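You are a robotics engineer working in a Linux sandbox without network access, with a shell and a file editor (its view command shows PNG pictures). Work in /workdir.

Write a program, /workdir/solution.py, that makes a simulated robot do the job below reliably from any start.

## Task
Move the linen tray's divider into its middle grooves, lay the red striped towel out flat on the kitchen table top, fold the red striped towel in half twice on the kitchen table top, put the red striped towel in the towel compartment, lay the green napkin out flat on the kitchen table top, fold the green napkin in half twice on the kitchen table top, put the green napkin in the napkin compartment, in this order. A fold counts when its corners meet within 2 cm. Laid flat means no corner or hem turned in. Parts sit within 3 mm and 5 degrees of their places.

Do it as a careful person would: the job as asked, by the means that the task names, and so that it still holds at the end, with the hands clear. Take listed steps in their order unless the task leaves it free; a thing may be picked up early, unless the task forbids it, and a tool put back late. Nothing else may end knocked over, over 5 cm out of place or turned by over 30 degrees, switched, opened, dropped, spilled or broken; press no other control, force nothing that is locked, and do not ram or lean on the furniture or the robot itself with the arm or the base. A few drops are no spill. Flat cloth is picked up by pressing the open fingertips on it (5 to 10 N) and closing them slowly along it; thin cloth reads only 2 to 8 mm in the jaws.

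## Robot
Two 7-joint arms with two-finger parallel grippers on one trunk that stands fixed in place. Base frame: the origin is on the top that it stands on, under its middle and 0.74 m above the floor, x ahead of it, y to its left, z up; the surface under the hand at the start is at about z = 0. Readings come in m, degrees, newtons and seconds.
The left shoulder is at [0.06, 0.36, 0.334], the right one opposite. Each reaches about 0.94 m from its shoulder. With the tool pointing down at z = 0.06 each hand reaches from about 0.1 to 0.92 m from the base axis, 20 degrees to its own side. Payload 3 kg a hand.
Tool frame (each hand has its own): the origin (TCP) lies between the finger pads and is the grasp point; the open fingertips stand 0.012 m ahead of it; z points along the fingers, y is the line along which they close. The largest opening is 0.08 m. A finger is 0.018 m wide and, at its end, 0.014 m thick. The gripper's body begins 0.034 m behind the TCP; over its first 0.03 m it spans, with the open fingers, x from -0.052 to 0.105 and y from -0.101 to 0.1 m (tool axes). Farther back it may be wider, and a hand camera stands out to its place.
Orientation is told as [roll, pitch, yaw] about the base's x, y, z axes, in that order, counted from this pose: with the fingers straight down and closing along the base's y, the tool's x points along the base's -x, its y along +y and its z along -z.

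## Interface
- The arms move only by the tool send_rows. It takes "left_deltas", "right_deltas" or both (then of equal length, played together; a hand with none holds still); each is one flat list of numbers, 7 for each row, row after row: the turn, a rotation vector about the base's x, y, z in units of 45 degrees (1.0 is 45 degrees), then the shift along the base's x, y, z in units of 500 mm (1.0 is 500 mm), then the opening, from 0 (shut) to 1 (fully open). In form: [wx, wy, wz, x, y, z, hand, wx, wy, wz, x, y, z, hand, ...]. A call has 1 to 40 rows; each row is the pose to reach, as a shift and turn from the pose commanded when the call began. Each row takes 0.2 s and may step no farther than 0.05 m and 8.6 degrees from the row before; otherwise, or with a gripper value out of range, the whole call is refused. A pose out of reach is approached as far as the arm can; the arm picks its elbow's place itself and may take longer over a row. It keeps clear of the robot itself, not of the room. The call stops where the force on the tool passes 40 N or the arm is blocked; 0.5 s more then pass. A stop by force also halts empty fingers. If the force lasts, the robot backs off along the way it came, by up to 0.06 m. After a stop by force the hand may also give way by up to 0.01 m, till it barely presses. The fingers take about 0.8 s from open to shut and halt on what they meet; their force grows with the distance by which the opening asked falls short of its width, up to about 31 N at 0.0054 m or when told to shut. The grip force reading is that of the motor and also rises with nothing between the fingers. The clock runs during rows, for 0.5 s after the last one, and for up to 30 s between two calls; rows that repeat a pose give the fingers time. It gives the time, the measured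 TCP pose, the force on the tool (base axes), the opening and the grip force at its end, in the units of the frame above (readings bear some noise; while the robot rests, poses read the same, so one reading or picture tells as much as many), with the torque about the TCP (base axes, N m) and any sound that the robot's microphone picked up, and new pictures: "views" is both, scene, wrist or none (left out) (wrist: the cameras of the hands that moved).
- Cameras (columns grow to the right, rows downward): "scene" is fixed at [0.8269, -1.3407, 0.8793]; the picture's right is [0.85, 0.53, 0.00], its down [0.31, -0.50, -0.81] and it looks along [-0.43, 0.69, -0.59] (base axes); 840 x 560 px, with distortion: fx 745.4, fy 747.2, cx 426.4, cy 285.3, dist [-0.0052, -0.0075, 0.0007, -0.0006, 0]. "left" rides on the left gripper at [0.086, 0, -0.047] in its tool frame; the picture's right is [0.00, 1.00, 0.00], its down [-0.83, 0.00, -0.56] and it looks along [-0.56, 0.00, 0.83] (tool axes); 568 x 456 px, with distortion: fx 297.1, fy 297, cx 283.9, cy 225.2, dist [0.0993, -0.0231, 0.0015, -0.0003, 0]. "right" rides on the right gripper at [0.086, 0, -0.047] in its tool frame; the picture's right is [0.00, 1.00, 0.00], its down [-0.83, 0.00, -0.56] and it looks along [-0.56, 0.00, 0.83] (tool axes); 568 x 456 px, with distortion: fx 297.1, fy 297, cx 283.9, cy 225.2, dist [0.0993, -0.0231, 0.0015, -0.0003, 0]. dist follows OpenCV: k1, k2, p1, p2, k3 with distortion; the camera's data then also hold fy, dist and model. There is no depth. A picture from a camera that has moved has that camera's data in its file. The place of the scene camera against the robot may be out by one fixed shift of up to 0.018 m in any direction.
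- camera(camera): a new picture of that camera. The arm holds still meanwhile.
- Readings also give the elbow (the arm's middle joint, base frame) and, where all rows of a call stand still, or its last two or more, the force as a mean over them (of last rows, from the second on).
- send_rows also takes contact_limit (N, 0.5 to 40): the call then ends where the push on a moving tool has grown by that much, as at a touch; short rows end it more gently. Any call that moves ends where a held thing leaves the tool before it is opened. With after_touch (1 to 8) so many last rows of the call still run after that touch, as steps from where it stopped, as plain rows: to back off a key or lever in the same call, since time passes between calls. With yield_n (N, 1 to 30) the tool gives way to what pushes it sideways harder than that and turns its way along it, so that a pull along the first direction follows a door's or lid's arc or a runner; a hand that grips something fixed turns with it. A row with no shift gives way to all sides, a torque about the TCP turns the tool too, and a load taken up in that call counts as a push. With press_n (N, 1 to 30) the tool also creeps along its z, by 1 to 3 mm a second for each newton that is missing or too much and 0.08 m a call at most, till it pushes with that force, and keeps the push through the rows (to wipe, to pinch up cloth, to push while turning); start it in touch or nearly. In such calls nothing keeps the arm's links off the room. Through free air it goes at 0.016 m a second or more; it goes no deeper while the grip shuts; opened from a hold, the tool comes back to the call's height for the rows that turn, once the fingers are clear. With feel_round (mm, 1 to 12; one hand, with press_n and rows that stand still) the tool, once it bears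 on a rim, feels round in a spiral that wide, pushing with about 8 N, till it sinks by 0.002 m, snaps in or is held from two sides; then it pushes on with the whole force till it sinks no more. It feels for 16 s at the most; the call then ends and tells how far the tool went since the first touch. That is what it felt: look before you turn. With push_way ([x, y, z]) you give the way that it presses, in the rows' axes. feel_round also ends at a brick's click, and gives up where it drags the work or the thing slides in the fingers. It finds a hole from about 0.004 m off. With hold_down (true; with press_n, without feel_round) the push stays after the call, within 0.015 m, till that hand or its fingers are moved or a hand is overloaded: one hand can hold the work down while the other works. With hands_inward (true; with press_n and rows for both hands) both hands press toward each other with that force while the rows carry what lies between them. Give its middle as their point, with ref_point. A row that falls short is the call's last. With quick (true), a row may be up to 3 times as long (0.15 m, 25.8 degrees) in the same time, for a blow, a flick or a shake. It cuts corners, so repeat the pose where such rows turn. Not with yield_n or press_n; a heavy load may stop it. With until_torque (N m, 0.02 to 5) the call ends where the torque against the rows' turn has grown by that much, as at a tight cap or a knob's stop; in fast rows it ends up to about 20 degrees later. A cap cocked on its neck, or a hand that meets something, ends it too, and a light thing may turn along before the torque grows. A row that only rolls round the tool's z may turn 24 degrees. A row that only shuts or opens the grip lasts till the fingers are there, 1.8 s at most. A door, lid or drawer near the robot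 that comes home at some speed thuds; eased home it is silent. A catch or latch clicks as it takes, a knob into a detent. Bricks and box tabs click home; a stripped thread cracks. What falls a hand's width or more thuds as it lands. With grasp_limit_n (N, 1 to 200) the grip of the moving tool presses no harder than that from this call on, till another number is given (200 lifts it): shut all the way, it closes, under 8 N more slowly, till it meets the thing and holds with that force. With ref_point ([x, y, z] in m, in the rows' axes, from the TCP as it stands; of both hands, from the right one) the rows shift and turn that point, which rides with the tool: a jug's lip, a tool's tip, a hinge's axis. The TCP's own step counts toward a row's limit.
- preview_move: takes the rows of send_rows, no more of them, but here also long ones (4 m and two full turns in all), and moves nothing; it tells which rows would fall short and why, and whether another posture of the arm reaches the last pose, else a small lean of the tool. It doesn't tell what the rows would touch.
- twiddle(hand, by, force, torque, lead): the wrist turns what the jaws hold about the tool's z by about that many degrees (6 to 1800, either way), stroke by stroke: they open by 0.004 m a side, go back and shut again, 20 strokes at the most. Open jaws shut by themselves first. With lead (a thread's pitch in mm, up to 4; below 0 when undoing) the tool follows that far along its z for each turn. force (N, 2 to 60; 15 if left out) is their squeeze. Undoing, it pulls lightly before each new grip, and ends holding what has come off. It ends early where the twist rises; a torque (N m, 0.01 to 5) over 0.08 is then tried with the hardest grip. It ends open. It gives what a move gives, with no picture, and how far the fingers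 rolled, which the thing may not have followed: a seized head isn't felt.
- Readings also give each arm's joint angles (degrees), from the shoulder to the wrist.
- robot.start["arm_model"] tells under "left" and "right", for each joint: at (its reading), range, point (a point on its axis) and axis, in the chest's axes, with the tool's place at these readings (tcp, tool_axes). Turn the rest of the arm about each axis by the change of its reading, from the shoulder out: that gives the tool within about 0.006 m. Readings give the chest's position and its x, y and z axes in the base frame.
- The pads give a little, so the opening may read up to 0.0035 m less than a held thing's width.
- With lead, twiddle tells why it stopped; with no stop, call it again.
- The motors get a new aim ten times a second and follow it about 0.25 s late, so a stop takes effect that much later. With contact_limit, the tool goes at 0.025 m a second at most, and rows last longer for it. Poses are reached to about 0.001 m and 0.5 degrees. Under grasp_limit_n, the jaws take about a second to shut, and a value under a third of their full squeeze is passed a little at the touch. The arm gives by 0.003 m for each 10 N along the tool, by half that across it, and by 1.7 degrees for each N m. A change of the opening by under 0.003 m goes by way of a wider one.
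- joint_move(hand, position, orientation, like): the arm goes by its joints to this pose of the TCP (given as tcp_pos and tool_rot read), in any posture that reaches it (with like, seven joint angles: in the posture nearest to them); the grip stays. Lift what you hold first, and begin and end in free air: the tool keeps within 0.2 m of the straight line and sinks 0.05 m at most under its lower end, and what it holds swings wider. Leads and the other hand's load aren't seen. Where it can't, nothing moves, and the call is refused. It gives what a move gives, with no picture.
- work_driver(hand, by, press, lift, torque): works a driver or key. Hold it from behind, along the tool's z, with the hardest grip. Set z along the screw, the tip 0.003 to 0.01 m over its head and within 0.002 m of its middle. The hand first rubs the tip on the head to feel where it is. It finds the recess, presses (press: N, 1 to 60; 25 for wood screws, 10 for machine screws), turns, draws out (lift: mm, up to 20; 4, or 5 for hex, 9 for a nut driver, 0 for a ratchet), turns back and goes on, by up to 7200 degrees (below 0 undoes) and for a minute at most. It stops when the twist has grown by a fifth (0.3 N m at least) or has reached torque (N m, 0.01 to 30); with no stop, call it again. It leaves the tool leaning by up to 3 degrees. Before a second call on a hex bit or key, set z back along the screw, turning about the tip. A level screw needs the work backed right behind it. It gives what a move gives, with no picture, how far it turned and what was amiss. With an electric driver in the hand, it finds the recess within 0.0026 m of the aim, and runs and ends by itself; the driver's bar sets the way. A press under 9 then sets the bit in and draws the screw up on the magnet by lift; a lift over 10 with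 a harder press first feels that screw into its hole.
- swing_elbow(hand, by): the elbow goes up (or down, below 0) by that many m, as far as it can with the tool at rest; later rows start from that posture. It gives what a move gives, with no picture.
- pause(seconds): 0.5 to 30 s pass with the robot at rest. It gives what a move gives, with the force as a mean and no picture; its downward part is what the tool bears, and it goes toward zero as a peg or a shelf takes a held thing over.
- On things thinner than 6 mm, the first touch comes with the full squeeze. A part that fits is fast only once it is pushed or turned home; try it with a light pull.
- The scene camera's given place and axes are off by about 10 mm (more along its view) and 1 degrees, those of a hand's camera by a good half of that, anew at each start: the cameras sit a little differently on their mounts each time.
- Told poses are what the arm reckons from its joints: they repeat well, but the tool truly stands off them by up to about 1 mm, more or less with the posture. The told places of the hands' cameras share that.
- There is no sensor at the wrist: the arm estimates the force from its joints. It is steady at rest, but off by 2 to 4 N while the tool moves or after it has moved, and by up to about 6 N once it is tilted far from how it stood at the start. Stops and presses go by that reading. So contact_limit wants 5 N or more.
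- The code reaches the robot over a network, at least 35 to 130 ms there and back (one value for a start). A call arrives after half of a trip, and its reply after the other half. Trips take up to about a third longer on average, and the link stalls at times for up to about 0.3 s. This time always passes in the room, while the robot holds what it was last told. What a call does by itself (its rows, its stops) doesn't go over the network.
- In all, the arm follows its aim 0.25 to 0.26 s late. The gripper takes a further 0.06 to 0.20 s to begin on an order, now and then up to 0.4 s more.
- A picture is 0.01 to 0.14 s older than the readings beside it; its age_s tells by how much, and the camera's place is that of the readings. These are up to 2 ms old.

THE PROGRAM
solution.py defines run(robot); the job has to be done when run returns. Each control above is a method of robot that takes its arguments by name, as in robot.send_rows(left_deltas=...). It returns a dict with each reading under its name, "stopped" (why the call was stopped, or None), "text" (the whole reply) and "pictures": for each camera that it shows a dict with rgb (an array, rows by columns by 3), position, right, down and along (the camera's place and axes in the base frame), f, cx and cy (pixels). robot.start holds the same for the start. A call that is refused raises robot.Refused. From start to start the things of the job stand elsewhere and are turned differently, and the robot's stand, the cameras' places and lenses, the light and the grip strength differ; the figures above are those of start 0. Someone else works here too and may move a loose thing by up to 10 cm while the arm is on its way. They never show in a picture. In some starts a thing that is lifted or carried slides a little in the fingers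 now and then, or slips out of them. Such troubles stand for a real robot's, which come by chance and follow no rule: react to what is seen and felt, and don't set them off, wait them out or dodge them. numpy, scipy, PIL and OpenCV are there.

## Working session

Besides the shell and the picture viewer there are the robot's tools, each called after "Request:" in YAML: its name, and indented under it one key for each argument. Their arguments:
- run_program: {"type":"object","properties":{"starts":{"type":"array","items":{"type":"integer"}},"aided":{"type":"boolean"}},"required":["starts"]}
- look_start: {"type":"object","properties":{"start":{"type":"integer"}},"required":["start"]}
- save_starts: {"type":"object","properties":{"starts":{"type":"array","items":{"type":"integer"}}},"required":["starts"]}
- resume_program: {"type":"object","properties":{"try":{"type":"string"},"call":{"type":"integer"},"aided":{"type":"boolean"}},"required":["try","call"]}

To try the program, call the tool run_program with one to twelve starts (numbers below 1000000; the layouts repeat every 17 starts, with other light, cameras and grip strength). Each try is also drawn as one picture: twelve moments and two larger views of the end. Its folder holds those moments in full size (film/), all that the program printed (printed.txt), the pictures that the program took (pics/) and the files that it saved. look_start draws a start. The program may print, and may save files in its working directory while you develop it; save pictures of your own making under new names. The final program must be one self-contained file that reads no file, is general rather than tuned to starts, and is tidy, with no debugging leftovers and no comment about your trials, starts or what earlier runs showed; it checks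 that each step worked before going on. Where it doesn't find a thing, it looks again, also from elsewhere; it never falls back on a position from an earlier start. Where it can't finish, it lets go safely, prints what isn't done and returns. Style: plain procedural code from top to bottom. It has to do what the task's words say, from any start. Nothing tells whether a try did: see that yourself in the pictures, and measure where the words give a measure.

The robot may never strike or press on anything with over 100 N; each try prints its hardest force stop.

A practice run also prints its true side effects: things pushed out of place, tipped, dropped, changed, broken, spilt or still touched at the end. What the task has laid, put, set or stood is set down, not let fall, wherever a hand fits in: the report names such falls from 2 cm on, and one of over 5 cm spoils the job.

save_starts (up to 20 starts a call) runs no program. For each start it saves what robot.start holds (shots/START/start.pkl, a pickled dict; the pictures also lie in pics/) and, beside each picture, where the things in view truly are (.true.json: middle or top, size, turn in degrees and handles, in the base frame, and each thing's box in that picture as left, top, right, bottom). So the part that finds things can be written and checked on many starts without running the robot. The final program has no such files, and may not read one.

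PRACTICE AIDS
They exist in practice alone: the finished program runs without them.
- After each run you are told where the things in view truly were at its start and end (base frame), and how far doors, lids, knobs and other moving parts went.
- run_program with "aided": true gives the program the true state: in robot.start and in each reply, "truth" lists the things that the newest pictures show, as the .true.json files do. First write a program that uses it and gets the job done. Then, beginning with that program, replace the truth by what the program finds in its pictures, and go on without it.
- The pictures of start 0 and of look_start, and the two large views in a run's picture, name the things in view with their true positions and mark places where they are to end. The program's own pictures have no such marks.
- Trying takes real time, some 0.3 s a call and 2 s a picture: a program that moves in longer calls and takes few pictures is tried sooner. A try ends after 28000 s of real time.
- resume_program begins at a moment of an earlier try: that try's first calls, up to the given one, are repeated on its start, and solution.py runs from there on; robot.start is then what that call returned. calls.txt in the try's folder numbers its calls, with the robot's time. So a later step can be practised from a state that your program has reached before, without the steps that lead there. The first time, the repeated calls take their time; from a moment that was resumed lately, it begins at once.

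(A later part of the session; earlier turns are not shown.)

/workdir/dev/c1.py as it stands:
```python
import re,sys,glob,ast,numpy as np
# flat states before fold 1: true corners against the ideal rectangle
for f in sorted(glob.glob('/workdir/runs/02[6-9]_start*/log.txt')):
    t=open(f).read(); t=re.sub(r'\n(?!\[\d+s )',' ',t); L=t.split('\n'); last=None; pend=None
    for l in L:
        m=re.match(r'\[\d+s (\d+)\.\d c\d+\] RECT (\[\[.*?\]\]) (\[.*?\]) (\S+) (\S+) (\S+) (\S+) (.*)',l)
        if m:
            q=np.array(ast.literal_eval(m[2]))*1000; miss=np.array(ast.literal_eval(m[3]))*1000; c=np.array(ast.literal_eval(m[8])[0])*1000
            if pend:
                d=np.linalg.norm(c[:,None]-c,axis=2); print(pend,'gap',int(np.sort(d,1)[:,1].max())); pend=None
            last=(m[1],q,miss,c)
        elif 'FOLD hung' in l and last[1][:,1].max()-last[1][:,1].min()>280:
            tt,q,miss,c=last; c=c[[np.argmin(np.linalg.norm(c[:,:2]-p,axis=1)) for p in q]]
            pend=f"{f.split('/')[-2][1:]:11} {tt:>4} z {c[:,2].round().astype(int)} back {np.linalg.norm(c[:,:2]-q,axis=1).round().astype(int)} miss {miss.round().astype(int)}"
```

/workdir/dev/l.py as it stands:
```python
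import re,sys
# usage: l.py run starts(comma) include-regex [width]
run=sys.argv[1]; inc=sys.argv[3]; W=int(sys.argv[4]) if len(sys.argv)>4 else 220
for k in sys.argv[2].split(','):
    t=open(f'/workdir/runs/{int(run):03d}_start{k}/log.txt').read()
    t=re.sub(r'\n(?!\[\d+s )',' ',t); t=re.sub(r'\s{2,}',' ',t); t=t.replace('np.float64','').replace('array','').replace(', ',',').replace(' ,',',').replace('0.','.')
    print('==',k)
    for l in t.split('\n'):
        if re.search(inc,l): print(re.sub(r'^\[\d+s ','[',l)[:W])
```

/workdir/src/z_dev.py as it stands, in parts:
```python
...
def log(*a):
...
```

Request:
run_program:
  starts: [18,19,20,21,22,25,26,28,30,31,32,33]
  aided: true

```text
start 18: the program ran to its end; ended at 757 s after 384 calls; force stops 0; side effects: none; picture: runs/028_start18/film.png
truly, at the start (base frame, m): tray divider middle [0.243, -0.097, 0.045], turned 90.0 degrees; red striped towel middle [0.225, -0.643, 0.02], its own corners [[0.232, -0.697, 0.001], [0.302, -0.623, 0.001], [0.263, -0.549, 0.004], [0.102, -0.661, 0.001]], 26% lying open; towel compartment top [0.457, -0.097, 0.006], turned 90.0 degrees; green napkin middle [0.451, -0.733, 0.02], its own corners [[0.429, -0.718, 0.001], [0.467, -0.613, 0.001], [0.404, -0.693, 0.011], [0.468, -0.877, 0.001]], 18% lying open; napkin compartment top [0.249, -0.097, 0.006], turned 90.0 degrees; linen tray middle [0.353, -0.097, 0.028], turned 90.0 degrees
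truly, at the end (base frame, m): tray divider middle [0.353, -0.097, 0.045], turned 90.0 degrees; red striped towel middle [0.225, -0.643, 0.02], its own corners [[0.232, -0.697, 0.001], [0.302, -0.623, 0.001], [0.263, -0.549, 0.004], [0.102, -0.661, 0.001]], 26% lying open; kitchen table top top [0.198, -0.182, 0.0], turned 90.0 degrees; towel compartment top [0.457, -0.097, 0.006], turned 90.0 degrees; green napkin middle [0.448, 0.249, 0.016], its own corners [[0.476, 0.226, 0.029], [0.45, 0.186, 0.028], [0.492, 0.362, 0.012], [0.41, 0.291, 0.005]], 22% lying open; napkin compartment top [0.249, -0.097, 0.006], turned 90.0 degrees
Laying the napkin out.
Laying the napkin out.
Laying the napkin out.
Smoothing the napkin.
Folding the napkin: fold 1.
Folding the napkin: fold 2.
Laying the napkin out.
That did not work: the napkin slipped out
Laying the napkin out.
That did not work: the napkin does not hang freely
Stopped: too many tries with the napkin

start 19: the program ran to its end; ended at 755 s after 402 calls; force stops 0; side effects: none; picture: runs/028_start19/film.png
truly, at the start (base frame, m): tray divider middle [0.243, -0.097, 0.045], turned 90.0 degrees; red striped towel middle [0.224, -0.733, 0.021], its own corners [[0.272, -0.824, 0.003], [0.265, -0.71, 0.002], [0.262, -0.61, 0.001], [0.102, -0.802, 0.001]], 27% lying open; towel compartment top [0.457, -0.097, 0.006], turned 90.0 degrees; green napkin middle [0.517, -0.711, 0.022], its own corners [[0.496, -0.722, 0.003], [0.533, -0.599, 0.001], [0.48, -0.676, 0.001], [0.491, -0.859, 0.002]], 24% lying open; napkin compartment top [0.249, -0.097, 0.006], turned 90.0 degrees; linen tray middle [0.353, -0.097, 0.028], turned 90.0 degrees
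truly, at the end (base frame, m): tray divider middle [0.355, -0.097, 0.045], turned 90.0 degrees; red striped towel middle [0.377, 0.411, -0.005], its own corners [[0.418, 0.551, -0.135], [0.557, 0.403, 0.001], [0.26, 0.178, 0.001], [0.504, 0.344, 0.001]], 49% lying open; towel compartment top [0.459, -0.097, 0.006], turned 90.0 degrees; green napkin middle [0.259, -0.074, 0.009], its own corners [[0.333, -0.156, 0.012], [0.33, -0.154, 0.014], [0.322, -0.161, 0.012], [0.332, -0.157, 0.012]], 26% lying open; napkin compartment top [0.251, -0.097, 0.006], turned 90.0 degrees; linen tray middle [0.355, -0.097, 0.028], turned 90.0 degrees
Laying the napkin out.
Laying the napkin out.
Laying the napkin out.
Smoothing the napkin.
Folding the napkin: fold 1.
Folding the napkin: fold 2.
Putting the napkin away.
Laying the towel out.

start 20: the program ran to its end; ended at 756 s after 386 calls; force stops 3, the hardest at 40 N; side effects: green napkin is still touched; picture: runs/028_start20/film.png
truly, at the start (base frame, m): tray divider middle [0.243, -0.097, 0.045], turned 90.0 degrees; red striped towel middle [0.198, -0.708, 0.018], its own corners [[0.206, -0.763, 0.001], [0.273, -0.662, 0.001], [0.196, -0.601, 0.001], [0.033, -0.769, 0.002]], 30% lying open; towel compartment top [0.457, -0.097, 0.006], turned 90.0 degrees; green napkin middle [0.507, -0.746, 0.018], its own corners [[0.48, -0.727, 0.001], [0.501, -0.607, 0.001], [0.464, -0.699, 0.024], [0.555, -0.888, 0.003]], 21% lying open; napkin compartment top [0.249, -0.097, 0.006], turned 90.0 degrees; linen tray middle [0.353, -0.097, 0.028], turned 90.0 degrees
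truly, at the end (base frame, m): tray divider middle [0.354, -0.097, 0.045], turned 90.0 degrees; red striped towel middle [0.198, -0.708, 0.018], its own corners [[0.206, -0.763, 0.001], [0.273, -0.662, 0.001], [0.196, -0.601, 0.001], [0.033, -0.769, 0.002]], 30% lying open; kitchen table top top [0.198, -0.182, 0.0], turned 90.0 degrees; towel compartment top [0.458, -0.097, 0.006], turned 90.0 degrees; green napkin middle [0.447, 0.291, 0.395], its own corners [[0.528, 0.227, 0.49], [0.387, 0.243, 0.303], [0.472, 0.294, 0.207], [0.505, 0.333, 0.34]], 14% lying open; napkin compartment top [0.25, -0.097, 0.006], turned 90.0 degrees; linen tray middle [0.354, -0.097, 0.028], turned 90.0 degrees
Laying the napkin out.
Laying the napkin out.
Laying the napkin out.
Laying the napkin out.
Smoothing the napkin.
Smoothing the napkin.
Folding the napkin: fold 1.
That did not work: stopped in row 23 (left hand): the arm was blocked (arm near the other arm); the commanded pose is now the measured one
Laying the napkin out.
Laying the napkin out.
Smoothing the napkin.
Folding the napkin: fold 1.
Folding the napkin: fold 2.
Laying the napkin out.

start 21: the program ran to its end; ended at 758 s after 404 calls; force stops 4, the hardest at 40 N; side effects: red towel is still touched; picture: runs/028_start21/film.png
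truly, at the start (base frame, m): tray divider middle [0.243, -0.097, 0.045], turned 90.0 degrees; red striped towel middle [0.161, -0.679, 0.021], its own corners [[0.186, -0.796, 0.011], [0.218, -0.662, 0.001], [0.224, -0.55, 0.001], [0.007, -0.657, 0.001]], 27% lying open; towel compartment top [0.457, -0.097, 0.006], turned 90.0 degrees; green napkin middle [0.46, -0.648, 0.025], its own corners [[0.423, -0.663, 0.001], [0.419, -0.552, 0.001], [0.415, -0.633, 0.049], [0.516, -0.65, 0.001]], 17% lying open; napkin compartment top [0.249, -0.097, 0.006], turned 90.0 degrees; linen tray middle [0.353, -0.097, 0.028], turned 90.0 degrees
truly, at the end (base frame, m): tray divider middle [0.361, -0.097, 0.045], turned 90.0 degrees; red striped towel middle [0.368, 0.387, 0.008], its own corners [[0.505, 0.444, 0.012], [0.412, 0.567, -0.007], [0.47, 0.216, 0.001], [0.284, 0.236, 0.006]], 51% lying open; kitchen table top top [0.198, -0.182, 0.0], turned 90.0 degrees; towel compartment top [0.464, -0.098, 0.006], turned 90.0 degrees; green napkin middle [0.257, -0.071, 0.009], its own corners [[0.319, -0.153, 0.013], [0.327, -0.155, 0.017], [0.329, -0.153, 0.017], [0.331, -0.146, 0.018]], 26% lying open; napkin compartment top [0.256, -0.098, 0.006], turned 90.0 degrees; linen tray middle [0.36, -0.098, 0.028], turned 90.0 degrees
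Laying the napkin out.
Laying the napkin out.
Laying the napkin out.
Smoothing the napkin.
Folding the napkin: fold 1.
That did not work: stopped in row 23 (left hand): the arm was blocked (arm near the other arm); the commanded pose is now the measured one
Folding the napkin: fold 1.
Folding the napkin: fold 2.
Putting the napkin away.
Laying the towel out.

start 22: the program ran to its end; ended at 756 s after 399 calls; force stops 0; side effects: green napkin is still touched; picture: runs/028_start22/film.png
truly, at the start (base frame, m): tray divider middle [0.243, -0.097, 0.045], turned 90.0 degrees; red striped towel middle [0.226, -0.686, 0.02], its own corners [[0.218, -0.763, 0.001], [0.294, -0.673, 0.002], [0.276, -0.601, 0.001], [0.064, -0.698, 0.001]], 28% lying open; towel compartment top [0.457, -0.097, 0.006], turned 90.0 degrees; green napkin middle [0.497, -0.721, 0.023], its own corners [[0.471, -0.701, 0.001], [0.52, -0.604, 0.001], [0.446, -0.659, 0.001], [0.486, -0.852, 0.001]], 20% lying open; napkin compartment top [0.249, -0.097, 0.006], turned 90.0 degrees; linen tray middle [0.353, -0.097, 0.028], turned 90.0 degrees
truly, at the end (base frame, m): tray divider middle [0.353, -0.097, 0.045], turned 90.0 degrees; red striped towel middle [0.226, -0.686, 0.02], its own corners [[0.218, -0.763, 0.001], [0.294, -0.673, 0.002], [0.276, -0.601, 0.001], [0.064, -0.698, 0.001]], 28% lying open; towel compartment top [0.456, -0.097, 0.006], turned 90.0 degrees; green napkin middle [0.444, 0.242, 0.017], its own corners [[0.534, 0.255, 0.001], [0.415, 0.32, 0.001], [0.442, 0.355, 0.031], [0.483, 0.235, 0.002]], 24% lying open; napkin compartment top [0.248, -0.097, 0.006], turned 90.0 degrees; linen tray middle [0.352, -0.097, 0.028], turned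 90.0 degrees
Laying the napkin out.
Laying the napkin out.
Laying the napkin out.
Smoothing the napkin.
Folding the napkin: fold 1.
Folding the napkin: fold 2.
Putting the napkin away.
That did not work: out of reach
Laying the napkin out.

start 25: the program ran to its end; ended at 759 s after 423 calls; force stops 3, the hardest at 40 N; side effects: red towel is still touched; picture: runs/028_start25/film.png
truly, at the start (base frame, m): tray divider middle [0.243, -0.097, 0.045], turned 90.0 degrees; red striped towel middle [0.178, -0.674, 0.016], its own corners [[0.197, -0.75, 0.001], [0.277, -0.643, 0.001], [0.192, -0.558, 0.015], [0.015, -0.692, 0.001]], 32% lying open; towel compartment top [0.457, -0.097, 0.006], turned 90.0 degrees; green napkin middle [0.502, -0.695, 0.024], its own corners [[0.468, -0.682, 0.001], [0.519, -0.575, 0.001], [0.452, -0.665, 0.035], [0.508, -0.843, 0.001]], 19% lying open; napkin compartment top [0.249, -0.097, 0.006], turned 90.0 degrees; linen tray middle [0.353, -0.097, 0.028], turned 90.0 degrees
truly, at the end (base frame, m): tray divider middle [0.353, -0.097, 0.045], turned 90.0 degrees; red striped towel middle [0.469, 0.448, 0.064], its own corners [[0.489, 0.251, 0.014], [0.455, 0.418, 0.004], [0.452, 0.599, 0.219], [0.456, 0.53, 0.001]], 24% lying open; kitchen table top top [0.198, -0.182, 0.0], turned 90.0 degrees; towel compartment top [0.457, -0.097, 0.006], turned 90.0 degrees; green napkin middle [0.257, -0.074, 0.009], its own corners [[0.332, -0.153, 0.008], [0.332, -0.153, 0.007], [0.324, -0.163, 0.007], [0.326, -0.141, 0.011]], 27% lying open; napkin compartment top [0.249, -0.097, 0.006], turned 90.0 degrees; linen tray middle [0.353, -0.097, 0.028], turned 90.0 degrees
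Laying the napkin out.
Laying the napkin out.
Laying the napkin out.
Smoothing the napkin.
Folding the napkin: fold 1.
Folding the napkin: fold 2.
Putting the napkin away.
Laying the towel out.

start 26: the program ran to its end; ended at 747 s after 348 calls; force stops 2, the hardest at 40 N; side effects: none; picture: runs/028_start26/film.png
truly, at the start (base frame, m): tray divider middle [0.243, -0.097, 0.045], turned 90.0 degrees; red striped towel middle [0.22, -0.716, 0.021], its own corners [[0.228, -0.819, 0.008], [0.294, -0.709, 0.002], [0.269, -0.61, 0.006], [0.09, -0.738, 0.001]], 26% lying open; towel compartment top [0.457, -0.097, 0.006], turned 90.0 degrees; green napkin middle [0.486, -0.739, 0.02], its own corners [[0.449, -0.729, 0.001], [0.48, -0.606, 0.001], [0.431, -0.697, 0.022], [0.529, -0.884, 0.001]], 18% lying open; napkin compartment top [0.249, -0.097, 0.006], turned 90.0 degrees; linen tray middle [0.353, -0.097, 0.028], turned 90.0 degrees
truly, at the end (base frame, m): tray divider middle [0.354, -0.097, 0.045], turned 90.0 degrees; red striped towel middle [0.22, -0.716, 0.021], its own corners [[0.228, -0.819, 0.008], [0.294, -0.709, 0.002], [0.269, -0.61, 0.006], [0.09, -0.738, 0.001]], 26% lying open; towel compartment top [0.457, -0.097, 0.006], turned 90.0 degrees; green napkin middle [0.519, 0.305, -0.009], its own corners [[0.381, 0.138, 0.001], [0.62, 0.159, -0.079], [0.621, 0.468, -0.067], [0.382, 0.427, 0.001]], 75% lying open; napkin compartment top [0.249, -0.097, 0.006], turned 90.0 degrees
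Laying the napkin out.
Laying the napkin out.
Laying the napkin out.
Laying the napkin out.
Laying the napkin out.
Laying the napkin out.
Laying the napkin out.
Laying the napkin out.
Laying the napkin out.
Stopped: too many tries with the napkin
Not done: the towel, the napkin.

start 28: the program ran to its end; ended at 757 s after 413 calls; force stops 0; side effects: green napkin is still touched; picture: runs/028_start28/film.png
truly, at the start (base frame, m): tray divider middle [0.243, -0.097, 0.045], turned 90.0 degrees; red striped towel middle [0.253, -0.695, 0.019], its own corners [[0.273, -0.785, 0.011], [0.331, -0.656, 0.001], [0.264, -0.584, 0.001], [0.13, -0.721, 0.015]], 28% lying open; towel compartment top [0.457, -0.097, 0.006], turned 90.0 degrees; green napkin middle [0.451, -0.733, 0.02], its own corners [[0.429, -0.718, 0.001], [0.467, -0.613, 0.001], [0.404, -0.693, 0.011], [0.468, -0.877, 0.001]], 18% lying open; napkin compartment top [0.249, -0.097, 0.006], turned 90.0 degrees; linen tray middle [0.353, -0.097, 0.028], turned 90.0 degrees
truly, at the end (base frame, m): tray divider middle [0.354, -0.096, 0.045], turned 90.0 degrees; red striped towel middle [0.253, -0.695, 0.019], its own corners [[0.273, -0.785, 0.011], [0.331, -0.656, 0.001], [0.264, -0.584, 0.001], [0.13, -0.721, 0.015]], 28% lying open; kitchen table top top [0.198, -0.182, 0.0], turned 90.0 degrees; towel compartment top [0.458, -0.097, 0.006], turned 90.0 degrees; green napkin middle [0.375, -0.065, 0.185], its own corners [[0.384, -0.143, 0.109], [0.384, -0.144, 0.114], [0.362, -0.142, 0.109], [0.399, -0.137, 0.118]], 7% lying open; napkin compartment top [0.25, -0.097, 0.006], turned 90.0 degrees; linen tray middle [0.354, -0.097, 0.028], turned 90.0 degrees
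Laying the napkin out.
Laying the napkin out.
Laying the napkin out.
Laying the napkin out.
Laying the napkin out.
Laying the napkin out.
Laying the napkin out.
Smoothing the napkin.
Folding the napkin: fold 1.
Folding the napkin: fold 2.
Putting the napkin away.

start 30: the program ran to its end; ended at 758 s after 365 calls; force stops 7, the hardest at 40 N; side effects: green napkin is still touched; picture: runs/028_start30/film.png
truly, at the start (base frame, m): tray divider middle [0.243, -0.097, 0.045], turned 90.0 degrees; red striped towel middle [0.166, -0.728, 0.02], its own corners [[0.193, -0.829, 0.007], [0.229, -0.71, 0.001], [0.214, -0.597, 0.001], [-0.004, -0.727, 0.001]], 31% lying open; towel compartment top [0.457, -0.097, 0.006], turned 90.0 degrees; green napkin middle [0.509, -0.753, 0.019], its own corners [[0.48, -0.737, 0.001], [0.51, -0.616, 0.001], [0.46, -0.719, 0.001], [0.534, -0.893, 0.001]], 26% lying open; napkin compartment top [0.249, -0.097, 0.006], turned 90.0 degrees; linen tray middle [0.353, -0.097, 0.028], turned 90.0 degrees
truly, at the end (base frame, m): tray divider middle [0.354, -0.097, 0.045], turned 90.0 degrees; red striped towel middle [0.166, -0.728, 0.02], its own corners [[0.193, -0.829, 0.007], [0.229, -0.71, 0.001], [0.214, -0.597, 0.001], [-0.004, -0.727, 0.001]], 31% lying open; towel compartment top [0.458, -0.097, 0.006], turned 90.0 degrees; green napkin middle [0.656, 0.341, -0.061], its own corners [[0.658, 0.182, 0.081], [0.689, 0.436, 0.035], [0.625, 0.493, -0.214], [0.629, 0.209, -0.218]], 10% lying open; napkin compartment top [0.25, -0.097, 0.006], turned 90.0 degrees; linen tray middle [0.354, -0.097, 0.028], turned 90.0 degrees
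Laying the napkin out.
Laying the napkin out.
Laying the napkin out.
That did not work: a pinch missed
Laying the napkin out.
Laying the napkin out.
That did not work: a pinch missed
Laying the napkin out.
That did not work: out of reach
Laying the napkin out.
Laying the napkin out.
Laying the napkin out.
Smoothing the napkin.
Smoothing the napkin.
Laying the napkin out.
Laying the napkin out.

start 31: the program ran to its end; ended at 757 s after 391 calls; force stops 0; side effects: green napkin is still touched; pressed on wallx- with the arm or base; picture: runs/028_start31/film.png
truly, at the start (base frame, m): tray divider middle [0.243, -0.097, 0.045], turned 90.0 degrees; red striped towel middle [0.229, -0.708, 0.019], its own corners [[0.245, -0.783, 0.003], [0.282, -0.679, 0.001], [0.243, -0.59, 0.013], [0.078, -0.747, 0.001]], 26% lying open; towel compartment top [0.457, -0.097, 0.006], turned 90.0 degrees; green napkin middle [0.485, -0.74, 0.017], its own corners [[0.461, -0.726, 0.001], [0.511, -0.619, 0.001], [0.439, -0.685, 0.013], [0.51, -0.881, 0.001]], 25% lying open; napkin compartment top [0.249, -0.097, 0.006], turned 90.0 degrees; linen tray middle [0.353, -0.097, 0.028], turned 90.0 degrees
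truly, at the end (base frame, m): tray divider middle [0.354, -0.097, 0.045], turned 90.0 degrees; red striped towel middle [0.229, -0.708, 0.019], its own corners [[0.245, -0.783, 0.003], [0.282, -0.679, 0.001], [0.243, -0.59, 0.013], [0.078, -0.747, 0.001]], 26% lying open; towel compartment top [0.458, -0.097, 0.006], turned 90.0 degrees; green napkin middle [0.448, 0.43, 0.044], its own corners [[0.495, 0.422, 0.001], [0.465, 0.589, 0.122], [0.467, 0.483, 0.001], [0.427, 0.298, 0.0]], 35% lying open; napkin compartment top [0.25, -0.097, 0.006], turned 90.0 degrees; linen tray middle [0.354, -0.097, 0.028], turned 90.0 degrees
Laying the napkin out.
Laying the napkin out.
Laying the napkin out.
Smoothing the napkin.
Folding the napkin: fold 1.
Folding the napkin: fold 2.
Putting the napkin away.
That did not work: stopped in row 4 (right hand): the arm was blocked; the commanded pose is now the measured one
Setting down again: stopped in row 3 (right hand): the arm was blocked (upper arm on something outside); the commanded pose is now the measured one
Setting down again: stopped in row 2 (right hand): the arm was blocked (upper arm on something outside); the commanded pose is now the measured one
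Setting down again: stopped in row 2 (right hand): the arm was blocked (upper arm on something outside); the commanded pose is now the measured one
That did not work: out of reach
That did not work: stopped in row 2 (right hand): the arm was blocked; the commanded pose is now the measured one
Setting down again: stopped in row 2 (right hand): the arm was blocked (upper arm on something outside); the commanded pose is now the measured one
Laying the napkin out.
Laying the napkin out.

start 32: the program ran to its end; ended at 757 s after 397 calls; force stops 0; side effects: green napkin is still touched; picture: runs/028_start32/film.png
truly, at the start (base frame, m): tray divider middle [0.243, -0.097, 0.045], turned 90.0 degrees; red striped towel middle [0.23, -0.715, 0.018], its own corners [[0.253, -0.776, 0.001], [0.313, -0.679, 0.001], [0.234, -0.608, 0.008], [0.122, -0.69, 0.001]], 28% lying open; towel compartment top [0.457, -0.097, 0.006], turned 90.0 degrees; green napkin middle [0.451, -0.733, 0.02], its own corners [[0.429, -0.718, 0.001], [0.467, -0.613, 0.001], [0.404, -0.693, 0.011], [0.468, -0.877, 0.001]], 18% lying open; napkin compartment top [0.249, -0.097, 0.006], turned 90.0 degrees; linen tray middle [0.353, -0.097, 0.028], turned 90.0 degrees
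truly, at the end (base frame, m): tray divider middle [0.354, -0.097, 0.045], turned 90.0 degrees; red striped towel middle [0.23, -0.715, 0.018], its own corners [[0.253, -0.776, 0.001], [0.313, -0.679, 0.001], [0.234, -0.608, 0.008], [0.122, -0.69, 0.001]], 28% lying open; kitchen table top top [0.198, -0.182, 0.0], turned 90.0 degrees; towel compartment top [0.457, -0.097, 0.006], turned 90.0 degrees; green napkin middle [0.259, -0.071, 0.014], its own corners [[0.329, -0.155, 0.007], [0.319, -0.116, 0.01], [0.325, -0.146, 0.026], [0.336, -0.15, 0.007]], 23% lying open; napkin compartment top [0.249, -0.097, 0.006], turned 90.0 degrees; linen tray middle [0.353, -0.097, 0.028], turned 90.0 degrees
Laying the napkin out.
Laying the napkin out.
That did not work: the cloth slipped out
Laying the napkin out.
Laying the napkin out.
Laying the napkin out.
Laying the napkin out.
Laying the napkin out.
Laying the napkin out.
Laying the napkin out.
Smoothing the napkin.
Folding the napkin: fold 1.
Folding the napkin: fold 2.
Putting the napkin away.

start 33: the program ran to its end; ended at 763 s after 409 calls; force stops 0; side effects: green napkin is still touched; picture: runs/028_start33/film.png
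truly, at the start (base frame, m): tray divider middle [0.243, -0.097, 0.045], turned 90.0 degrees; red striped towel middle [0.228, -0.671, 0.02], its own corners [[0.231, -0.745, 0.001], [0.315, -0.65, 0.001], [0.254, -0.585, 0.003], [0.086, -0.632, 0.003]], 24% lying open; towel compartment top [0.457, -0.097, 0.006], turned 90.0 degrees; green napkin middle [0.451, -0.733, 0.02], its own corners [[0.429, -0.718, 0.001], [0.467, -0.613, 0.001], [0.404, -0.693, 0.011], [0.468, -0.877, 0.001]], 18% lying open; napkin compartment top [0.249, -0.097, 0.006], turned 90.0 degrees; linen tray middle [0.353, -0.097, 0.028], turned 90.0 degrees
truly, at the end (base frame, m): tray divider middle [0.352, -0.096, 0.045], turned 90.0 degrees; red striped towel middle [0.228, -0.671, 0.02], its own corners [[0.231, -0.745, 0.001], [0.315, -0.65, 0.001], [0.254, -0.585, 0.003], [0.086, -0.632, 0.003]], 24% lying open; kitchen table top top [0.198, -0.182, 0.0], turned 90.0 degrees; towel compartment top [0.456, -0.097, 0.006], turned 90.0 degrees; green napkin middle [0.451, 0.318, 0.011], its own corners [[0.46, 0.291, 0.001], [0.426, 0.281, 0.022], [0.467, 0.432, 0.045], [0.441, 0.399, 0.002]], 26% lying open; napkin compartment top [0.248, -0.097, 0.006], turned 90.0 degrees; linen tray middle [0.352, -0.097, 0.028], turned 90.0 degrees
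Laying the napkin out.
Laying the napkin out.
Laying the napkin out.
Smoothing the napkin.
Folding the napkin: fold 1.
Folding the napkin: fold 2.
Putting the napkin away.
That did not work: stopped in row 3 (right hand): the arm was blocked (upper arm on something outside); the commanded pose is now the measured one
Setting down again: stopped in row 2 (right hand): the arm was blocked (upper arm on something outside); the commanded pose is now the measured one
Setting down again: stopped in row 1 (right hand): the arm was blocked (upper arm on something outside); the commanded pose is now the measured one
Setting down again: stopped in row 2 (right hand): the arm was blocked (upper arm on something outside); the commanded pose is now the measured one
That did not work: stopped in row 2 (right hand): the arm was blocked (upper arm on something outside); the commanded pose is now the measured one
That did not work: stopped in row 3 (right hand): the arm was blocked (upper arm on something outside); the commanded pose is now the measured one
That did not work: stopped in row 2 (right hand): the arm was blocked (upper arm on something outside); the commanded pose is now the measured one
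That did not work: stopped in row 2 (right hand): the arm was blocked; the commanded pose is now the measured one
That did not work: stopped in row 2 (right hand): the arm was blocked (upper arm on something outside); the commanded pose is now the measured one
Laying the napkin out.
Laying the napkin out.
```

```bash
cd /workdir/dev; python s.py 028 18,19,20,21,22,25,26,28,30,31,32,33 | sed -E 's/UNFLIP \[[^ ]*/UNFLIP/g; s/REGRIP (slide|old) [LR] [^ ]* [^ ]*/RG\1/g; s/ZIP [^T]*TWO/ZIP/; s/(TRIAL|TAIL|STEP) [^A-Z]*//g' | cut -c1-330
```

```text
== 18 6
  seat:yes CLOTH napkin 
  43s[N 0.18] e0.2 * R2 hang.364 e3.5 L2 hang.253 e2.0 R24 hang.331 e7.0 L17 hang.425 e-0. R31 T.364 next0.8 * R24 T.309 hung UNFLIP 
  267s[N 0.83] hem1.4far * R2 L2 T.293 OUT 
  311s[N 0.87] SLID 
  325s[0 0.99] SMOOTH 
  347s[0 0.99] CURL [.0047,.005,.0007,.0044] [[.59 R2 * L17 RGslide RGslide FOLD FOLD 
  405s[1 0.5] L27 ZIP .0109 [[.62,.178,.001],[.601,. (row 3 (right hand): LEFT TOOL; the command) TWO FOLD FOLD 
  450s[N 0.28] e0.5 * R31 hang.188 e2.5 L88 * hang.535 !the napkin slipped out! 
  520s[N 0.27] e0.5 L75 * hang.333 e1.2 R27 hang.344 e1.3 L27 hang.305 e1.1 R2 hang.280 e1.2 * L24 hang.325 e1.7 R31 hang.276 e4.9 L44 !the napkin does not hang freely!
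== 19 1
  seat:yes CLOTH napkin 
  42s[N 0.24] e1.0 * R37 hang.189 e0.7 L22 hang.371 e-0. * R22 T.388 next1.0 R26 T.291 hung 
  185s[N 0.85] hem1.0far * R22 L22 T.286 OUT 
  227s[N 0.84] SLID 
  242s[0 0.98] SMOOTH 
  265s[0 0.99] CURL [.0057,.0032,.0046,.0049] [[.5 * R2 L2 RGslide RGslide FOLD FOLD 
  318s[1 0.5] * * L26 ZIP FOLD FOLD 
  378s[2 0.26] * L33 * R4 PLOW CARRY PUT UNFLIP STOWED CLOTH towel 
  647s[N 0.27] e0.5 * R2 hang.469 e1.1 * Lmiss e2.3 * L35 T.482 nextinf
== 20 15
  seat:yes CLOTH napkin 
  43s[N 0.21] e0.6 R25 hang.323 e4.8 L25 hang.422 e0.0 * R25 T.339 next3.4 * R34 T.237 T.257 hung UNFLIP 
  180s[N 0.34] e1.9 (reach:row 5 (row 5: joint 1 at its end (1 is at the shoulder); sho) UNFLIP (40N) (40N) (40N) R25 hang.386 e3.2 * L25 T.380 next4.0 RX13 T.238 hung 
  299s[N 0.79] hem1.8far R25 * L22 T.282 T.283 OUT 
  340s[N 0.8] SLID 
  354s[N 0.98] SMOOTH 
  379s[N 0.98] SMOOTH 
  401s[0 0.98] CURL [.0101,.0067,.0066,.0009] [[.2 (row 23 (left hand): BLOCKED a) !row 23 (left hand): BLOCKED! 
  419s[N 0.98] hem1.3near * * R22 L22 T.293 OUT 
  470s[N 0.83] SLID 
  486s[N 0.99] SMOOTH 
  510s[0 0.99] CURL [.0028,.0038,.005,.0055] [[.59 R22 L22 RGold RGold FOLD FOLD 
  555s[1 0.5] * * L19 ZIP ZIP .0068 [[.581,.169,.004],[.32,. TWO FOLD FOLD 
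  620s[N 0.27] e0.9 * R31 hang.178 e0.6 * L15 hang.290 e4.0 * R25 hang.239 e1.2 L62 *
== 21 1
  seat:yes CLOTH napkin 
  43s[N 0.17] e0.9 * R34 hang.292 e0.8 (40N) L27 hang.426 e0.6 * R23 T.357 next1.5 R25 T.285 hung UNFLIP 
  194s[N 0.7] hem2.2far R89 L21 * T.290 OUT 
  231s[N 0.83] SLID 
  246s[0 0.99] SMOOTH 
  272s[0 0.99] CURL [.0053,.0006,.0064,.0034] [[.2 (row 23 (left hand): BLOCKED a) !row 23 (left hand): BLOCKED! 
  290s[0 0.99] CURL [.0053,.001,.0063,.0032] [[.27 * R19 L19 RGslide RGslide FOLD FOLD 
  344s[1 0.5] L27 ZIP FOLD FOLD 
  384s[2 0.26] L3 * R36 PLOW CARRY PUT UNFLIP STOWED CLOTH towel 
  670s[N 0.27] e0.5 (40N) (40N) (40N) R27 hang.516 e1.2 L25 T.462 next1.1
== 22 12
  seat:yes CLOTH napkin 
  44s[N 0.2] e0.3 * R21 hang.337 e0.6 * L24 hang.311 e0.7 * R32 hang.235 e1.0 L28 hang.343 e0.8 R35 hang.358 e1.2 L24 T.336 next3.7 (row 8 (right hand): LEFT TOOL; the command) R21 T.247 hung UNFLIP 
  295s[N 0.71] hem1.2near R24 L24 T.270 OUT 
  334s[N 0.77] SLID UNFLIP 
  357s[N 0.98] SMOOTH 
  380s[0 1.0] CURL [.0052,.0056,.0039,.0026] [[.2 R18 L18 RGslide RGslide FOLD FOLD 
  436s[1 0.51] L24 ZIP FOLD FOLD 
  477s[2 0.26] * L24 R35 PLOW CARRY UNFLIP 
  635s[N 0.2] e0.3 R28 hang.188 e0.9 L18 hang.226 e0.7 * R18 hang.265 e1.0 L24
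== 25 7
  seat:yes CLOTH napkin 
  42s[N 0.19] e0.5 * R25 hang.344 e4.1 * L22 hang.357 e0.6 R25 hang.343 e0.7 LX112 hang.416 e3.4 R22 T.347 next1.6 RX112 * T.293 hung 
  252s[N 0.85] hem1.7far R96 L22 T.292 OUT 
  287s[N 0.82] SLID 
  302s[0 1.0] SMOOTH 
  324s[0 1.0] CURL [.005,.0012,.0077,.0033] [[.59 * R19 L19 RGslide RGslide FOLD FOLD 
  378s[1 0.5] (40N) (40N) (40N) L28 ZIP FOLD FOLD 
  424s[2 0.27] * L31 R4 PLOW CARRY PUT STOWED CLOTH towel 
  689s[N 0.32] e0.5 R71 hang.344 e2.0 * L28 hang.475
== 26 15
  seat:yes CLOTH napkin 
  46s[N 0.18] e0.7 (40N) (40N) RX139 * hang.422 e2.7 L23 T.365 next3.4 R19 T.236 T.241 hung 
  164s[N 0.71] hem2.9far R21 * L23 T.252 hung 
  211s[N 0.87] hem2.3far * R19 * L25 T.252 hung UNFLIP 
  263s[N 0.82] hem4.3far * R19 * * L23 T.210 hung 
  313s[N 0.87] hem1.9far * R19 * L27 T.247 hung 
  357s[N 0.8] hem4.6near * * R34 L23 T.258 hung UNFLIP 
  413s[N 0.82] hem3.7far R21 * L21 T.266 hung 
  455s[N 0.88] e0.2 R23 hang.372 e4.3 L21 hang.260 e2.0 R25 hang.305 e1.9 L27 hang.266 e1.2 R21 hang.333 e1.6 L3 hang.336 e0.8 * R23 T.313 nextinf UNFLIP 
  707s[N 0.47] hem3.0near R23 L21 T.264 OUT STOPPED Traceback (most recent call last
== 28 1
  seat:yes CLOTH napkin 
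  42s[N 0.18] e0.2 R48 hang.323 e2.0 L24 hang.347 e0.9 R27 hang.408 e2.4 L24 T.383 next3.8 R21 T.266 hung 
  209s[N 0.65] hem3.8near R24 L21 T.253 hung 
  246s[N 0.79] hem3.6far R27 L21 T.263 T.265 hung 
  288s[N 0.77] hem2.9far * R24 L21 T.253 OUT 
  324s[N 0.8] SLID UNFLIP 
  345s[N 0.87] hem2.2near R24 * L24 T.264 T.268 OUT UNFLIP 
  400s[N 0.74] SLID 
  415s[0 0.98] SMOOTH 
  437s[0 0.99] CURL [.0067,.0046,.0017,.0054] [[.6 R18 L18 RGslide RGslide FOLD FOLD 
  487s[1 0.5] L24 ZIP FOLD FOLD 
  526s[2 0.26] * L36 * R33 PLOW CARRY 
== 30 5
  seat:yes CLOTH napkin 
  45s[N 0.26] e0.6 R28 hang.304 e0.6 L22 hang.341 e1.8 * R25 hang.365 e1.6 * L19 T.347 nextinf 
  197s[N 0.33] e0.2 * R19 hang.424 e3.3 (40N) L19 T.406 next3.4 R25 T.249 hung UNFLIP 
  315s[N 0.47] hem3.5near R22 Lmiss !a pinch missed! 
  347s[N 0.44] e0.8 R19 hang.284 e0.7 L22 hang.419 e0.7 R22 T.379 next2.2 R22 T.263 T.283 hung UNFLIP 
  490s[N 0.47] hem5.6far (40N) (40N) (40N) R15 Lmiss !a pinch missed! 
  513s[N 0.48] e1.4 (reach:row 3 (row 3: meet the robot's body; short by ) (reach:row 1 (row 1: meet the robot's body; short by ) !out of reach! 
  534s[N 0.48] hem5.5far (40N) (40N) (40N) R15 L19 T.332 hung 
  570s[N 0.58] hem2.3near R22 * L19 T.276 OUT 
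  621s[N 0.78] SLID 
  637s[0 0.97] SMOOTH 
  663s[N 0.98] SMOOTH 
  684s[N 0.98] hem1.2near R19 * L19 T.292 OUT 
  732s[N 0.87] hem5.4near R19 L74 T.239
== 31 8
  seat:yes CLOTH napkin 
  46s[N 0.25] e0.3 R21 hang.355 e0.8 * L19 hang.419 e-0. R27 T.332 next2.7 R21 T.263 T.267 hung UNFLIP 
  197s[N 0.77] hem1.9far R25 * L21 T.290 OUT 
  240s[N 0.86] SLID 
  255s[0 0.98] SMOOTH 
  279s[0 0.98] CURL [.0019,.0047,.0028,.0039] [[.5 * R19 L19 RGslide RGslide FOLD FOLD 
  343s[1 0.5] * L25 ZIP FOLD FOLD 
  399s[2 0.25] * L27 R4 PLOW CARRY UNFLIP 
  672s[N 0.16] FETCH * L21 
  710s[N 0.25] e0.3 L21 hang.420 e3.2
== 32 7
  seat:yes CLOTH napkin 
  41s[N 0.18] e0.2 * R32 hang.284 e0.5 L27 hang.435 e1.9 * R22 T.344 next3.0 R22 T.239 hung UNFLIP 
  183s[N 0.58] hem2.2near * R24 LX1 T.273 (row 3 (left hand): LEFT TOOL; the commande) T.325 T.331 !the cloth slipped out! 
  232s[N 0.25] e0.2 * R27 hang.31 e0.3 L22 hang.424 e-0. * * R19 T.390 next1.7 R24 T.258 hung UNFLIP 
  382s[N 0.81] hem1.8near R89 L24 T.290 OUT 
  424s[N 0.81] SLID 
  439s[N 0.94] hem3.1near RX111 L22 T.270 OUT 
  476s[N 0.77] SLID 
  490s[N 0.93] hem2.8near R24 LX127 T.258 OUT UNFLIP 
  533s[N 0.79] SLID 
  548s[0 1.0] SMOOTH 
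  570s[0 1.0] CURL [.0025,.0036,.0062,.0034] [[.2 R19 L19 RGslide RGslide FOLD FOLD 
  620s[1 0.5] L27 ZIP FOLD FOLD 
  667s[2 0.26] L32 * R41 PLOW CARRY 
== 33 11
  seat:yes CLOTH napkin 
  44s[N 0.18] e0.2 R71 * hang.293 e0.4 * L22 hang.465 e0.5 R22 T.355 T.369 next1.0 * R22 T.293 hung UNFLIP 
  193s[N 0.9] hem2.2far R25 * L22 T.293 OUT 
  235s[N 0.82] SLID 
  250s[0 0.98] SMOOTH 
  274s[0 0.98] CURL [.0033,.0006,.0018,.0036] [[.5 * R19 L19 RGslide RGslide FOLD FOLD 
  330s[1 0.5] L28 ZIP FOLD FOLD 
  372s[2 0.25] * L37 * R37 PLOW CARRY UNFLIP UNFLIP 
  614s[N 0.2] FETCH * L19 UNFLIP 
  654s[N 0.22] e0.6 R68 * hang.200 e7.0 * Lmiss e0.2 L22 hang.306 e1.5
```

```bash
cd /workdir/dev; cat > c3.py <<'E'
import re,sys,glob,ast,numpy as np,collections
R=collections.defaultdict(list)
for f in sorted(glob.glob('/workdir/runs/028_start*/log.txt')):
    t=open(f).read(); out=[]
    for k,(n,c) in enumerate(re.findall(r'(CARRY|TRIAL \w+|PUT).*? (\[\[.*\]\])',t)):
        c=np.array(ast.literal_eval(c))*1000; g=np.linalg.norm(c[:,None]-c,axis=2).max(); n=n.split()[-1]
        out.append(f'{n}:{g:.0f}'); R[n].append((g,*c.mean(0),c[:,2].max()))
    if out: print(f.split('/')[-2][9:],*out)
for n,v in R.items():
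    v=np.array(v); print(n,len(v),'gaps',np.sort(v[:,0]).round().astype(int),'mean xyz',v[:,1:].mean(0).round())
E
python c3.py; python c2.py 8; python c1.py | grep ^28
```

```text
19 CARRY:18 yaw12:11 yaw24:10 low:77 graze:20 high:11 now:11 yaw12:11 yaw24:9 low:80 graze:11 high:9 now:12 yaw12:14 yaw24:9 low:79 graze:10 high:12 now:13 PUT:12
21 CARRY:26 yaw12:15 yaw24:14 low:94 graze:18 high:19 now:12 yaw12:11 yaw24:15 low:95 graze:37 high:14 now:15 yaw12:13 yaw24:14 low:96 graze:31 high:16 now:18 PUT:16
22 CARRY:19 now:11 yaw12:12 yaw24:11 low:90 graze:18 high:14 now:14
25 CARRY:28 yaw12:13 yaw24:8 low:96 graze:14 high:15 now:23 yaw12:16 yaw24:9 low:92 graze:14 high:14 now:24 yaw12:15 yaw24:14 low:92 graze:16 high:17 now:19 PUT:23
28 CARRY:25 yaw12:15 yaw24:12 low:11 graze:20 high:19 now:22 yaw12:17 yaw24:19 low:27 graze:20 high:17 now:16 yaw12:12 yaw24:12 low:23 graze:17
31 CARRY:18 yaw24:13 low:92 graze:13 high:17 now:18 yaw12:19 yaw24:18 low:86 graze:24 high:17 now:22 yaw12:25 yaw24:22 low:68 graze:33 high:19 now:30
32 CARRY:23 yaw12:14 yaw24:10 low:93 graze:26 high:13
33 CARRY:26 high:20 now:25 yaw12:38 yaw24:35 low:69 graze:20 high:23 now:24 yaw12:23 yaw24:18 low:77 graze:28 high:20 now:22
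CARRY 8 gaps [18 18 19 23 25 26 26 28] mean xyz [ 373. -137.  107.  111.]
yaw12 18 gaps [11 11 11 12 12 13 13 14 14 15 15 15 16 17 19 23 25 38] mean xyz [ 320. -160.   11.   15.]
yaw24 19 gaps [ 8  9  9  9 10 10 11 12 12 13 14 14 14 15 18 18 19 22 35] mean xyz [ 313. -165.   11.   15.]
low 19 gaps [11 23 27 68 69 77 77 79 80 86 90 92 92 92 93 94 95 96 96] mean xyz [ 302. -150.   15.   23.]
graze 19 gaps [10 11 13 14 14 16 17 18 18 20 20 20 20 24 26 28 31 33 37] mean xyz [ 323. -143.    9.   13.]
high 19 gaps [ 9 11 12 13 14 14 14 15 16 17 17 17 17 19 19 19 20 20 23] mean xyz [ 304. -151.   11.   14.]
now 19 gaps [11 11 12 12 13 14 15 16 18 18 19 22 22 22 23 24 24 25 30] mean xyz [ 328. -151.   12.   16.]
PUT 3 gaps [12 16 23] mean xyz [ 328. -154.   12.   14.]
28_18 N | f1 top-bottom near [11,-7] far [-8,25] | f2 far-near [9,19] n[-36,-40] f[-24,18]
28_19 N | f1 top-bottom near [-1,-3] far [-6,-6] | f2 far-near [4,-2] n[-10,-10] f[-2,-1] | tray far-near [4,4] n[-10,-4] f[-3,2]
28_20 N | f1 top-bottom near [3,3] far [3,-3] | f2 far-near [7,-10] n[-21,-4] f[-17,-15]
28_21 N | f1 top-bottom near [2,-2] far [-3,-10] | f2 far-near [6,0] n[-9,-6] f[-1,-4] | tray far-near [7,4] n[-8,2] f[2,7]
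28_22 N | f1 top-bottom near [0,0] far [-2,-3] | f2 far-near [4,2] n[-5,-2] f[0,1]
28_25 N | f1 top-bottom near [-1,-3] far [-3,-18] | f2 far-near [2,4] n[-8,-7] f[1,-8] | tray far-near [1,11] n[-8,-10] f[-6,12]
28_28 N | f1 top-bottom near [6,1] far [-1,0] | f2 far-near [4,2] n[-11,-6] f[-2,0]
28_31 N | f1 top-bottom near [-1,-2] far [-4,-2] | f2 far-near [3,0] n[-6,-6] f[-2,5]
28_32 N | f1 top-bottom near [1,-3] far [-14,3] | f2 far-near [4,4] n[-5,-5] f[2,2]
28_33 N | f1 top-bottom near [-1,-2] far [-8,1] | f2 far-near [2,-1] n[-6,-6] f[-9,4]
28_start18   347 z [3 1 4 1] back [5 2 8 2] miss [4 5 0 6] gap 27
28_start19   265 z [1 1 1 5] back [6 0 4 3] miss [6 3 3 4] gap 8
28_start20   510 z [1 1 6 1] back [6 2 3 4] miss [4 3 4 5] gap 4
28_start21   290 z [1 4 1 1] back [7 4 5 1] miss [6 2 6 5] gap 12
28_start22   380 z [4 1 1 1] back [4 3 1 4] miss [3 4 4 3] gap 3
28_start25   324 z [7 2 1 1] back [5 1 4 3] miss [3 2 8 3] gap 18
28_start28   437 z [ 1  1  2 12] back [5 3 2 4] miss [6 3 2 1] gap 10
28_start31   279 z [1 2 1 1] back [2 4 6 4] miss [1 6 3 4] gap 5
28_start32   570 z [8 1 1 1] back [3 3 2 2] miss [3 3 6 2] gap 14
28_start33   274 z [ 1 13  1 16] back [1 7 4 2] miss [3 6 1 0] gap 15
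```

```bash
cd /workdir/dev; python l.py 028 22,31,33 "CARRY|!!|TROUBLE" 330 | sed -E 's/ F\[[^]]*\]//g; s/the commanded pose[^[]*//; s/ w\.[0-9]+ g[0-9]+//g' | grep -v "as much as" | awk -F'[[ ]' '/==/{n=0} {n++; if(n<6)print}' | cut -c1-290; python l.py 028 19,21,25 " PUT" 230 | sed -E 's/ F\[[^]]*\]//g'; python l.py 028 19,25 "STEP" 120; for k in 22 31 33; do grep -c TRIAL ../runs/028_start$k/log.txt; done
```

```text
== 22
[263.0 c135] !! stopped in row 8 (right hand): the held thing left the tool; [] R [.502,.252,.014] [0,0,120] q[25,76,50,63,-56,62,-45]
[507.2 c264] CARRY L [.372,.005,.268] [0,-14,-89] q[19,-13,27,144,25,39,-61] R [.372,-.121,.266] [0,-13,89] q[23,-25,11,156,24,43,-73] [[.374,-.138,.103],[.385,-.136,.106],[.388,-.137,.108],[.37,-.132,.105]]
[606.9 c325] !! out of reach ['left hand out of reach,approached as far as the arm can: row 7 (row 7: joint 6,7 at its end (1 is at the shoulder); short by .01 m and 2.0 degrees)'] L [.288,.004,.24] [8,-17,-95] q[-56,-5,105,129,-157,-32,118] R [.285,-.119,.251] [8,4,87] q[50,-27,-4,157,1,
[608.7 c327] !! out of reach ['left hand out of reach,approached as far as the arm can: row 1 (row 1: joint 6,7 at its end (1 is at the shoulder); short by .021 m and 3.0 degrees)'] L [.291,.004,.243] [8,-18,-95] q[-55,-4,104,129,-158,-32,119] R [.307,-.119,.26] [6,0,88] q[49,-28,-7,157,1
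== 31
[427.8 c212] CARRY L [.374,.002,.268] [0,-13,-89] q[20,-12,26,143,24,39,-60] R [.373,-.124,.268] [0,-14,89] q[42,-26,-8,157,12,41,-64] [[.383,-.139,.105],[.371,-.137,.104],[.366,-.134,.104],[.382,-.133,.111]]
[639.0 c333] !! stopped in row 4 (right hand): the arm was blocked; [] L [.268,-.001,.129] [14,-14,-109] q[-15,10,60,155,-80,2,15] R [.245,-.119,.128] [9,8,73] q[160,43,-98,161,59,60,-65]
[639.0 c333] TROUBLE stopped in row 4 (right hand): the arm was blocked; [.268,-.001,.129] [14,-14,-109] q[-15,10,60,155,-80,2,15] R [.245,-.119,.128] [9,8,73] q[160,43,-98,161,59,60,-65] [3428s 642.6 c335] !! stopped in row 3 (right hand): the
[642.6 c335] TROUBLE in set_down stopped in row 3 (right hand): the arm was blocked (upper arm on something outside); [.268,-.001,.129] [14,-14,-109] q[-15,10,60,155,-80,2,15] R [.245,-.12,.142] [7,8,73] q[163,43,-103,161,55,61,-62]
== 33
[404.4 c216] CARRY L [.372,.003,.268] [0,-13,-89] q[9,-14,37,143,28,41,-64] R [.371,-.124,.267] [0,-13,89] q[38,-26,-5,157,13,41,-65] [[.379,-.139,.105],[.386,-.136,.117],[.364,-.137,.103],[.377,-.138,.106]]
[578.6 c319] !! stopped in row 3 (right hand): the arm was blocked (upper arm on something outside); [] L [.266,.0,.121] [14,-14,-110] q[-14,13,59,153,-88,4,21] R [.227,-.12,.12] [8,8,72] q[163,43,-98,163,61,59,-62]
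[578.6 c319] TROUBLE stopped in row 3 (right hand): the arm was blocked (upper arm on something outside); [.266,.0,.121] [14,-14,-110] q[-14,13,59,153,-88,4,21] R [.227,-.12,.12] [8,8,72] q[163,43,-98,163,61,59,-62] [3088s 58.8 c321] !! stopped i
[58.8 c321] TROUBLE in set_down stopped in row 2 (right hand): the arm was blocked (upper arm on something outside); [.266,.0,.121] [14,-14,-110] q[-14,13,59,153,-88,4,21] R [.225,-.119,.12] [9,8,72] q[163,43,-98,163,61,60,-63]
== 19
[625.2 c344] PUT L [.198,.004,.046] [7,-19,-91] w.0026 g21 q[30,29,44,162,37,-32,-59] R [.197,-.124,.046] [8,4,90] w.0037 g25 q[105,7,-37,169,43,15,-64] [[.333,-.156,.012],[.33,-.154,.014],[.322,-.161,.012],[.3
== 21
[645.4 c352] PUT L [.196,.005,.046] [7,-19,-91] w.0025 g25 q[31,29,44,162,38,-33,-59] R [.196,-.122,.046] [8,3,90] w.004 g25 q[118,10,-47,168,50,18,-69] [[.319,-.153,.013],[.327,-.155,.017],[.329,-.153,.017],[.33
== 25
[67.4 c382] PUT L [.197,.002,.046] [7,-19,-91] w.0028 g22 q[-13,41,61,152,-122,28,65] R [.196,-.12,.046] [8,4,90] w.0037 g22 q[5,8,46,171,-10,11,-27] [[.332,-.153,.009],[.332,-.153,.007],[.323,-.163,.007],[.326
== 19
[476.5 c252] STEP .02 .21 [[.371,-.144,.047],[.375,-.144,.058],[.365,-.146,.048],[.369,-.144,.048]]
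[478.3 c254] STEP -.06 .19 [[.371,-.153,.057],[.371,-.151,.064],[.367,-.154,.058],[.371,-.15,.054]]
[479.6 c256] STEP -.08 .157 [[.372,-.151,.056],[.373,-.15,.063],[.369,-.153,.056],[.372,-.149,.054]]
[48.9 c258] STEP -.1 .125 [[.379,-.155,.071],[.377,-.154,.076],[.376,-.156,.07],[.38,-.153,.069]]
[482.0 c260] STEP -.116 .099 [[.338,-.154,.01],[.334,-.152,.012],[.329,-.16,.01],[.336,-.155,.01]]
[483.1 c262] STEP -.13 .08 [[.338,-.154,.01],[.334,-.152,.012],[.329,-.16,.01],[.336,-.155,.01]]
[484.1 c264] STEP -.143 .063 [[.337,-.154,.011],[.334,-.152,.013],[.329,-.16,.011],[.336,-.155,.011]]
[485.2 c266] STEP -.156 .046 [[.333,-.155,.012],[.329,-.152,.013],[.324,-.16,.011],[.332,-.155,.011]]
== 25
[522.9 c290] STEP .02 .21 [[.387,-.138,.048],[.364,-.14,.049],[.362,-.144,.047],[.386,-.136,.055]]
[524.5 c292] STEP -.06 .19 [[.37,-.148,.056],[.361,-.15,.054],[.361,-.155,.056],[.37,-.148,.061]]
[525.8 c294] STEP -.08 .157 [[.374,-.148,.06],[.366,-.15,.056],[.365,-.155,.057],[.374,-.148,.064]]
[527.5 c296] STEP -.1 .125 [[.379,-.15,.077],[.374,-.153,.071],[.372,-.157,.071],[.376,-.151,.08]]
[528.5 c298] STEP -.116 .099 [[.334,-.15,.009],[.333,-.152,.007],[.326,-.159,.007],[.326,-.142,.012]]
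[529.6 c300] STEP -.13 .08 [[.334,-.15,.009],[.334,-.152,.007],[.326,-.159,.007],[.326,-.142,.012]]
[53.6 c302] STEP -.143 .063 [[.334,-.15,.009],[.334,-.152,.007],[.326,-.159,.007],[.326,-.143,.012]]
[531.6 c304] STEP -.156 .046 [[.331,-.15,.009],[.331,-.152,.007],[.324,-.159,.007],[.323,-.143,.012]]
7
17
14
```

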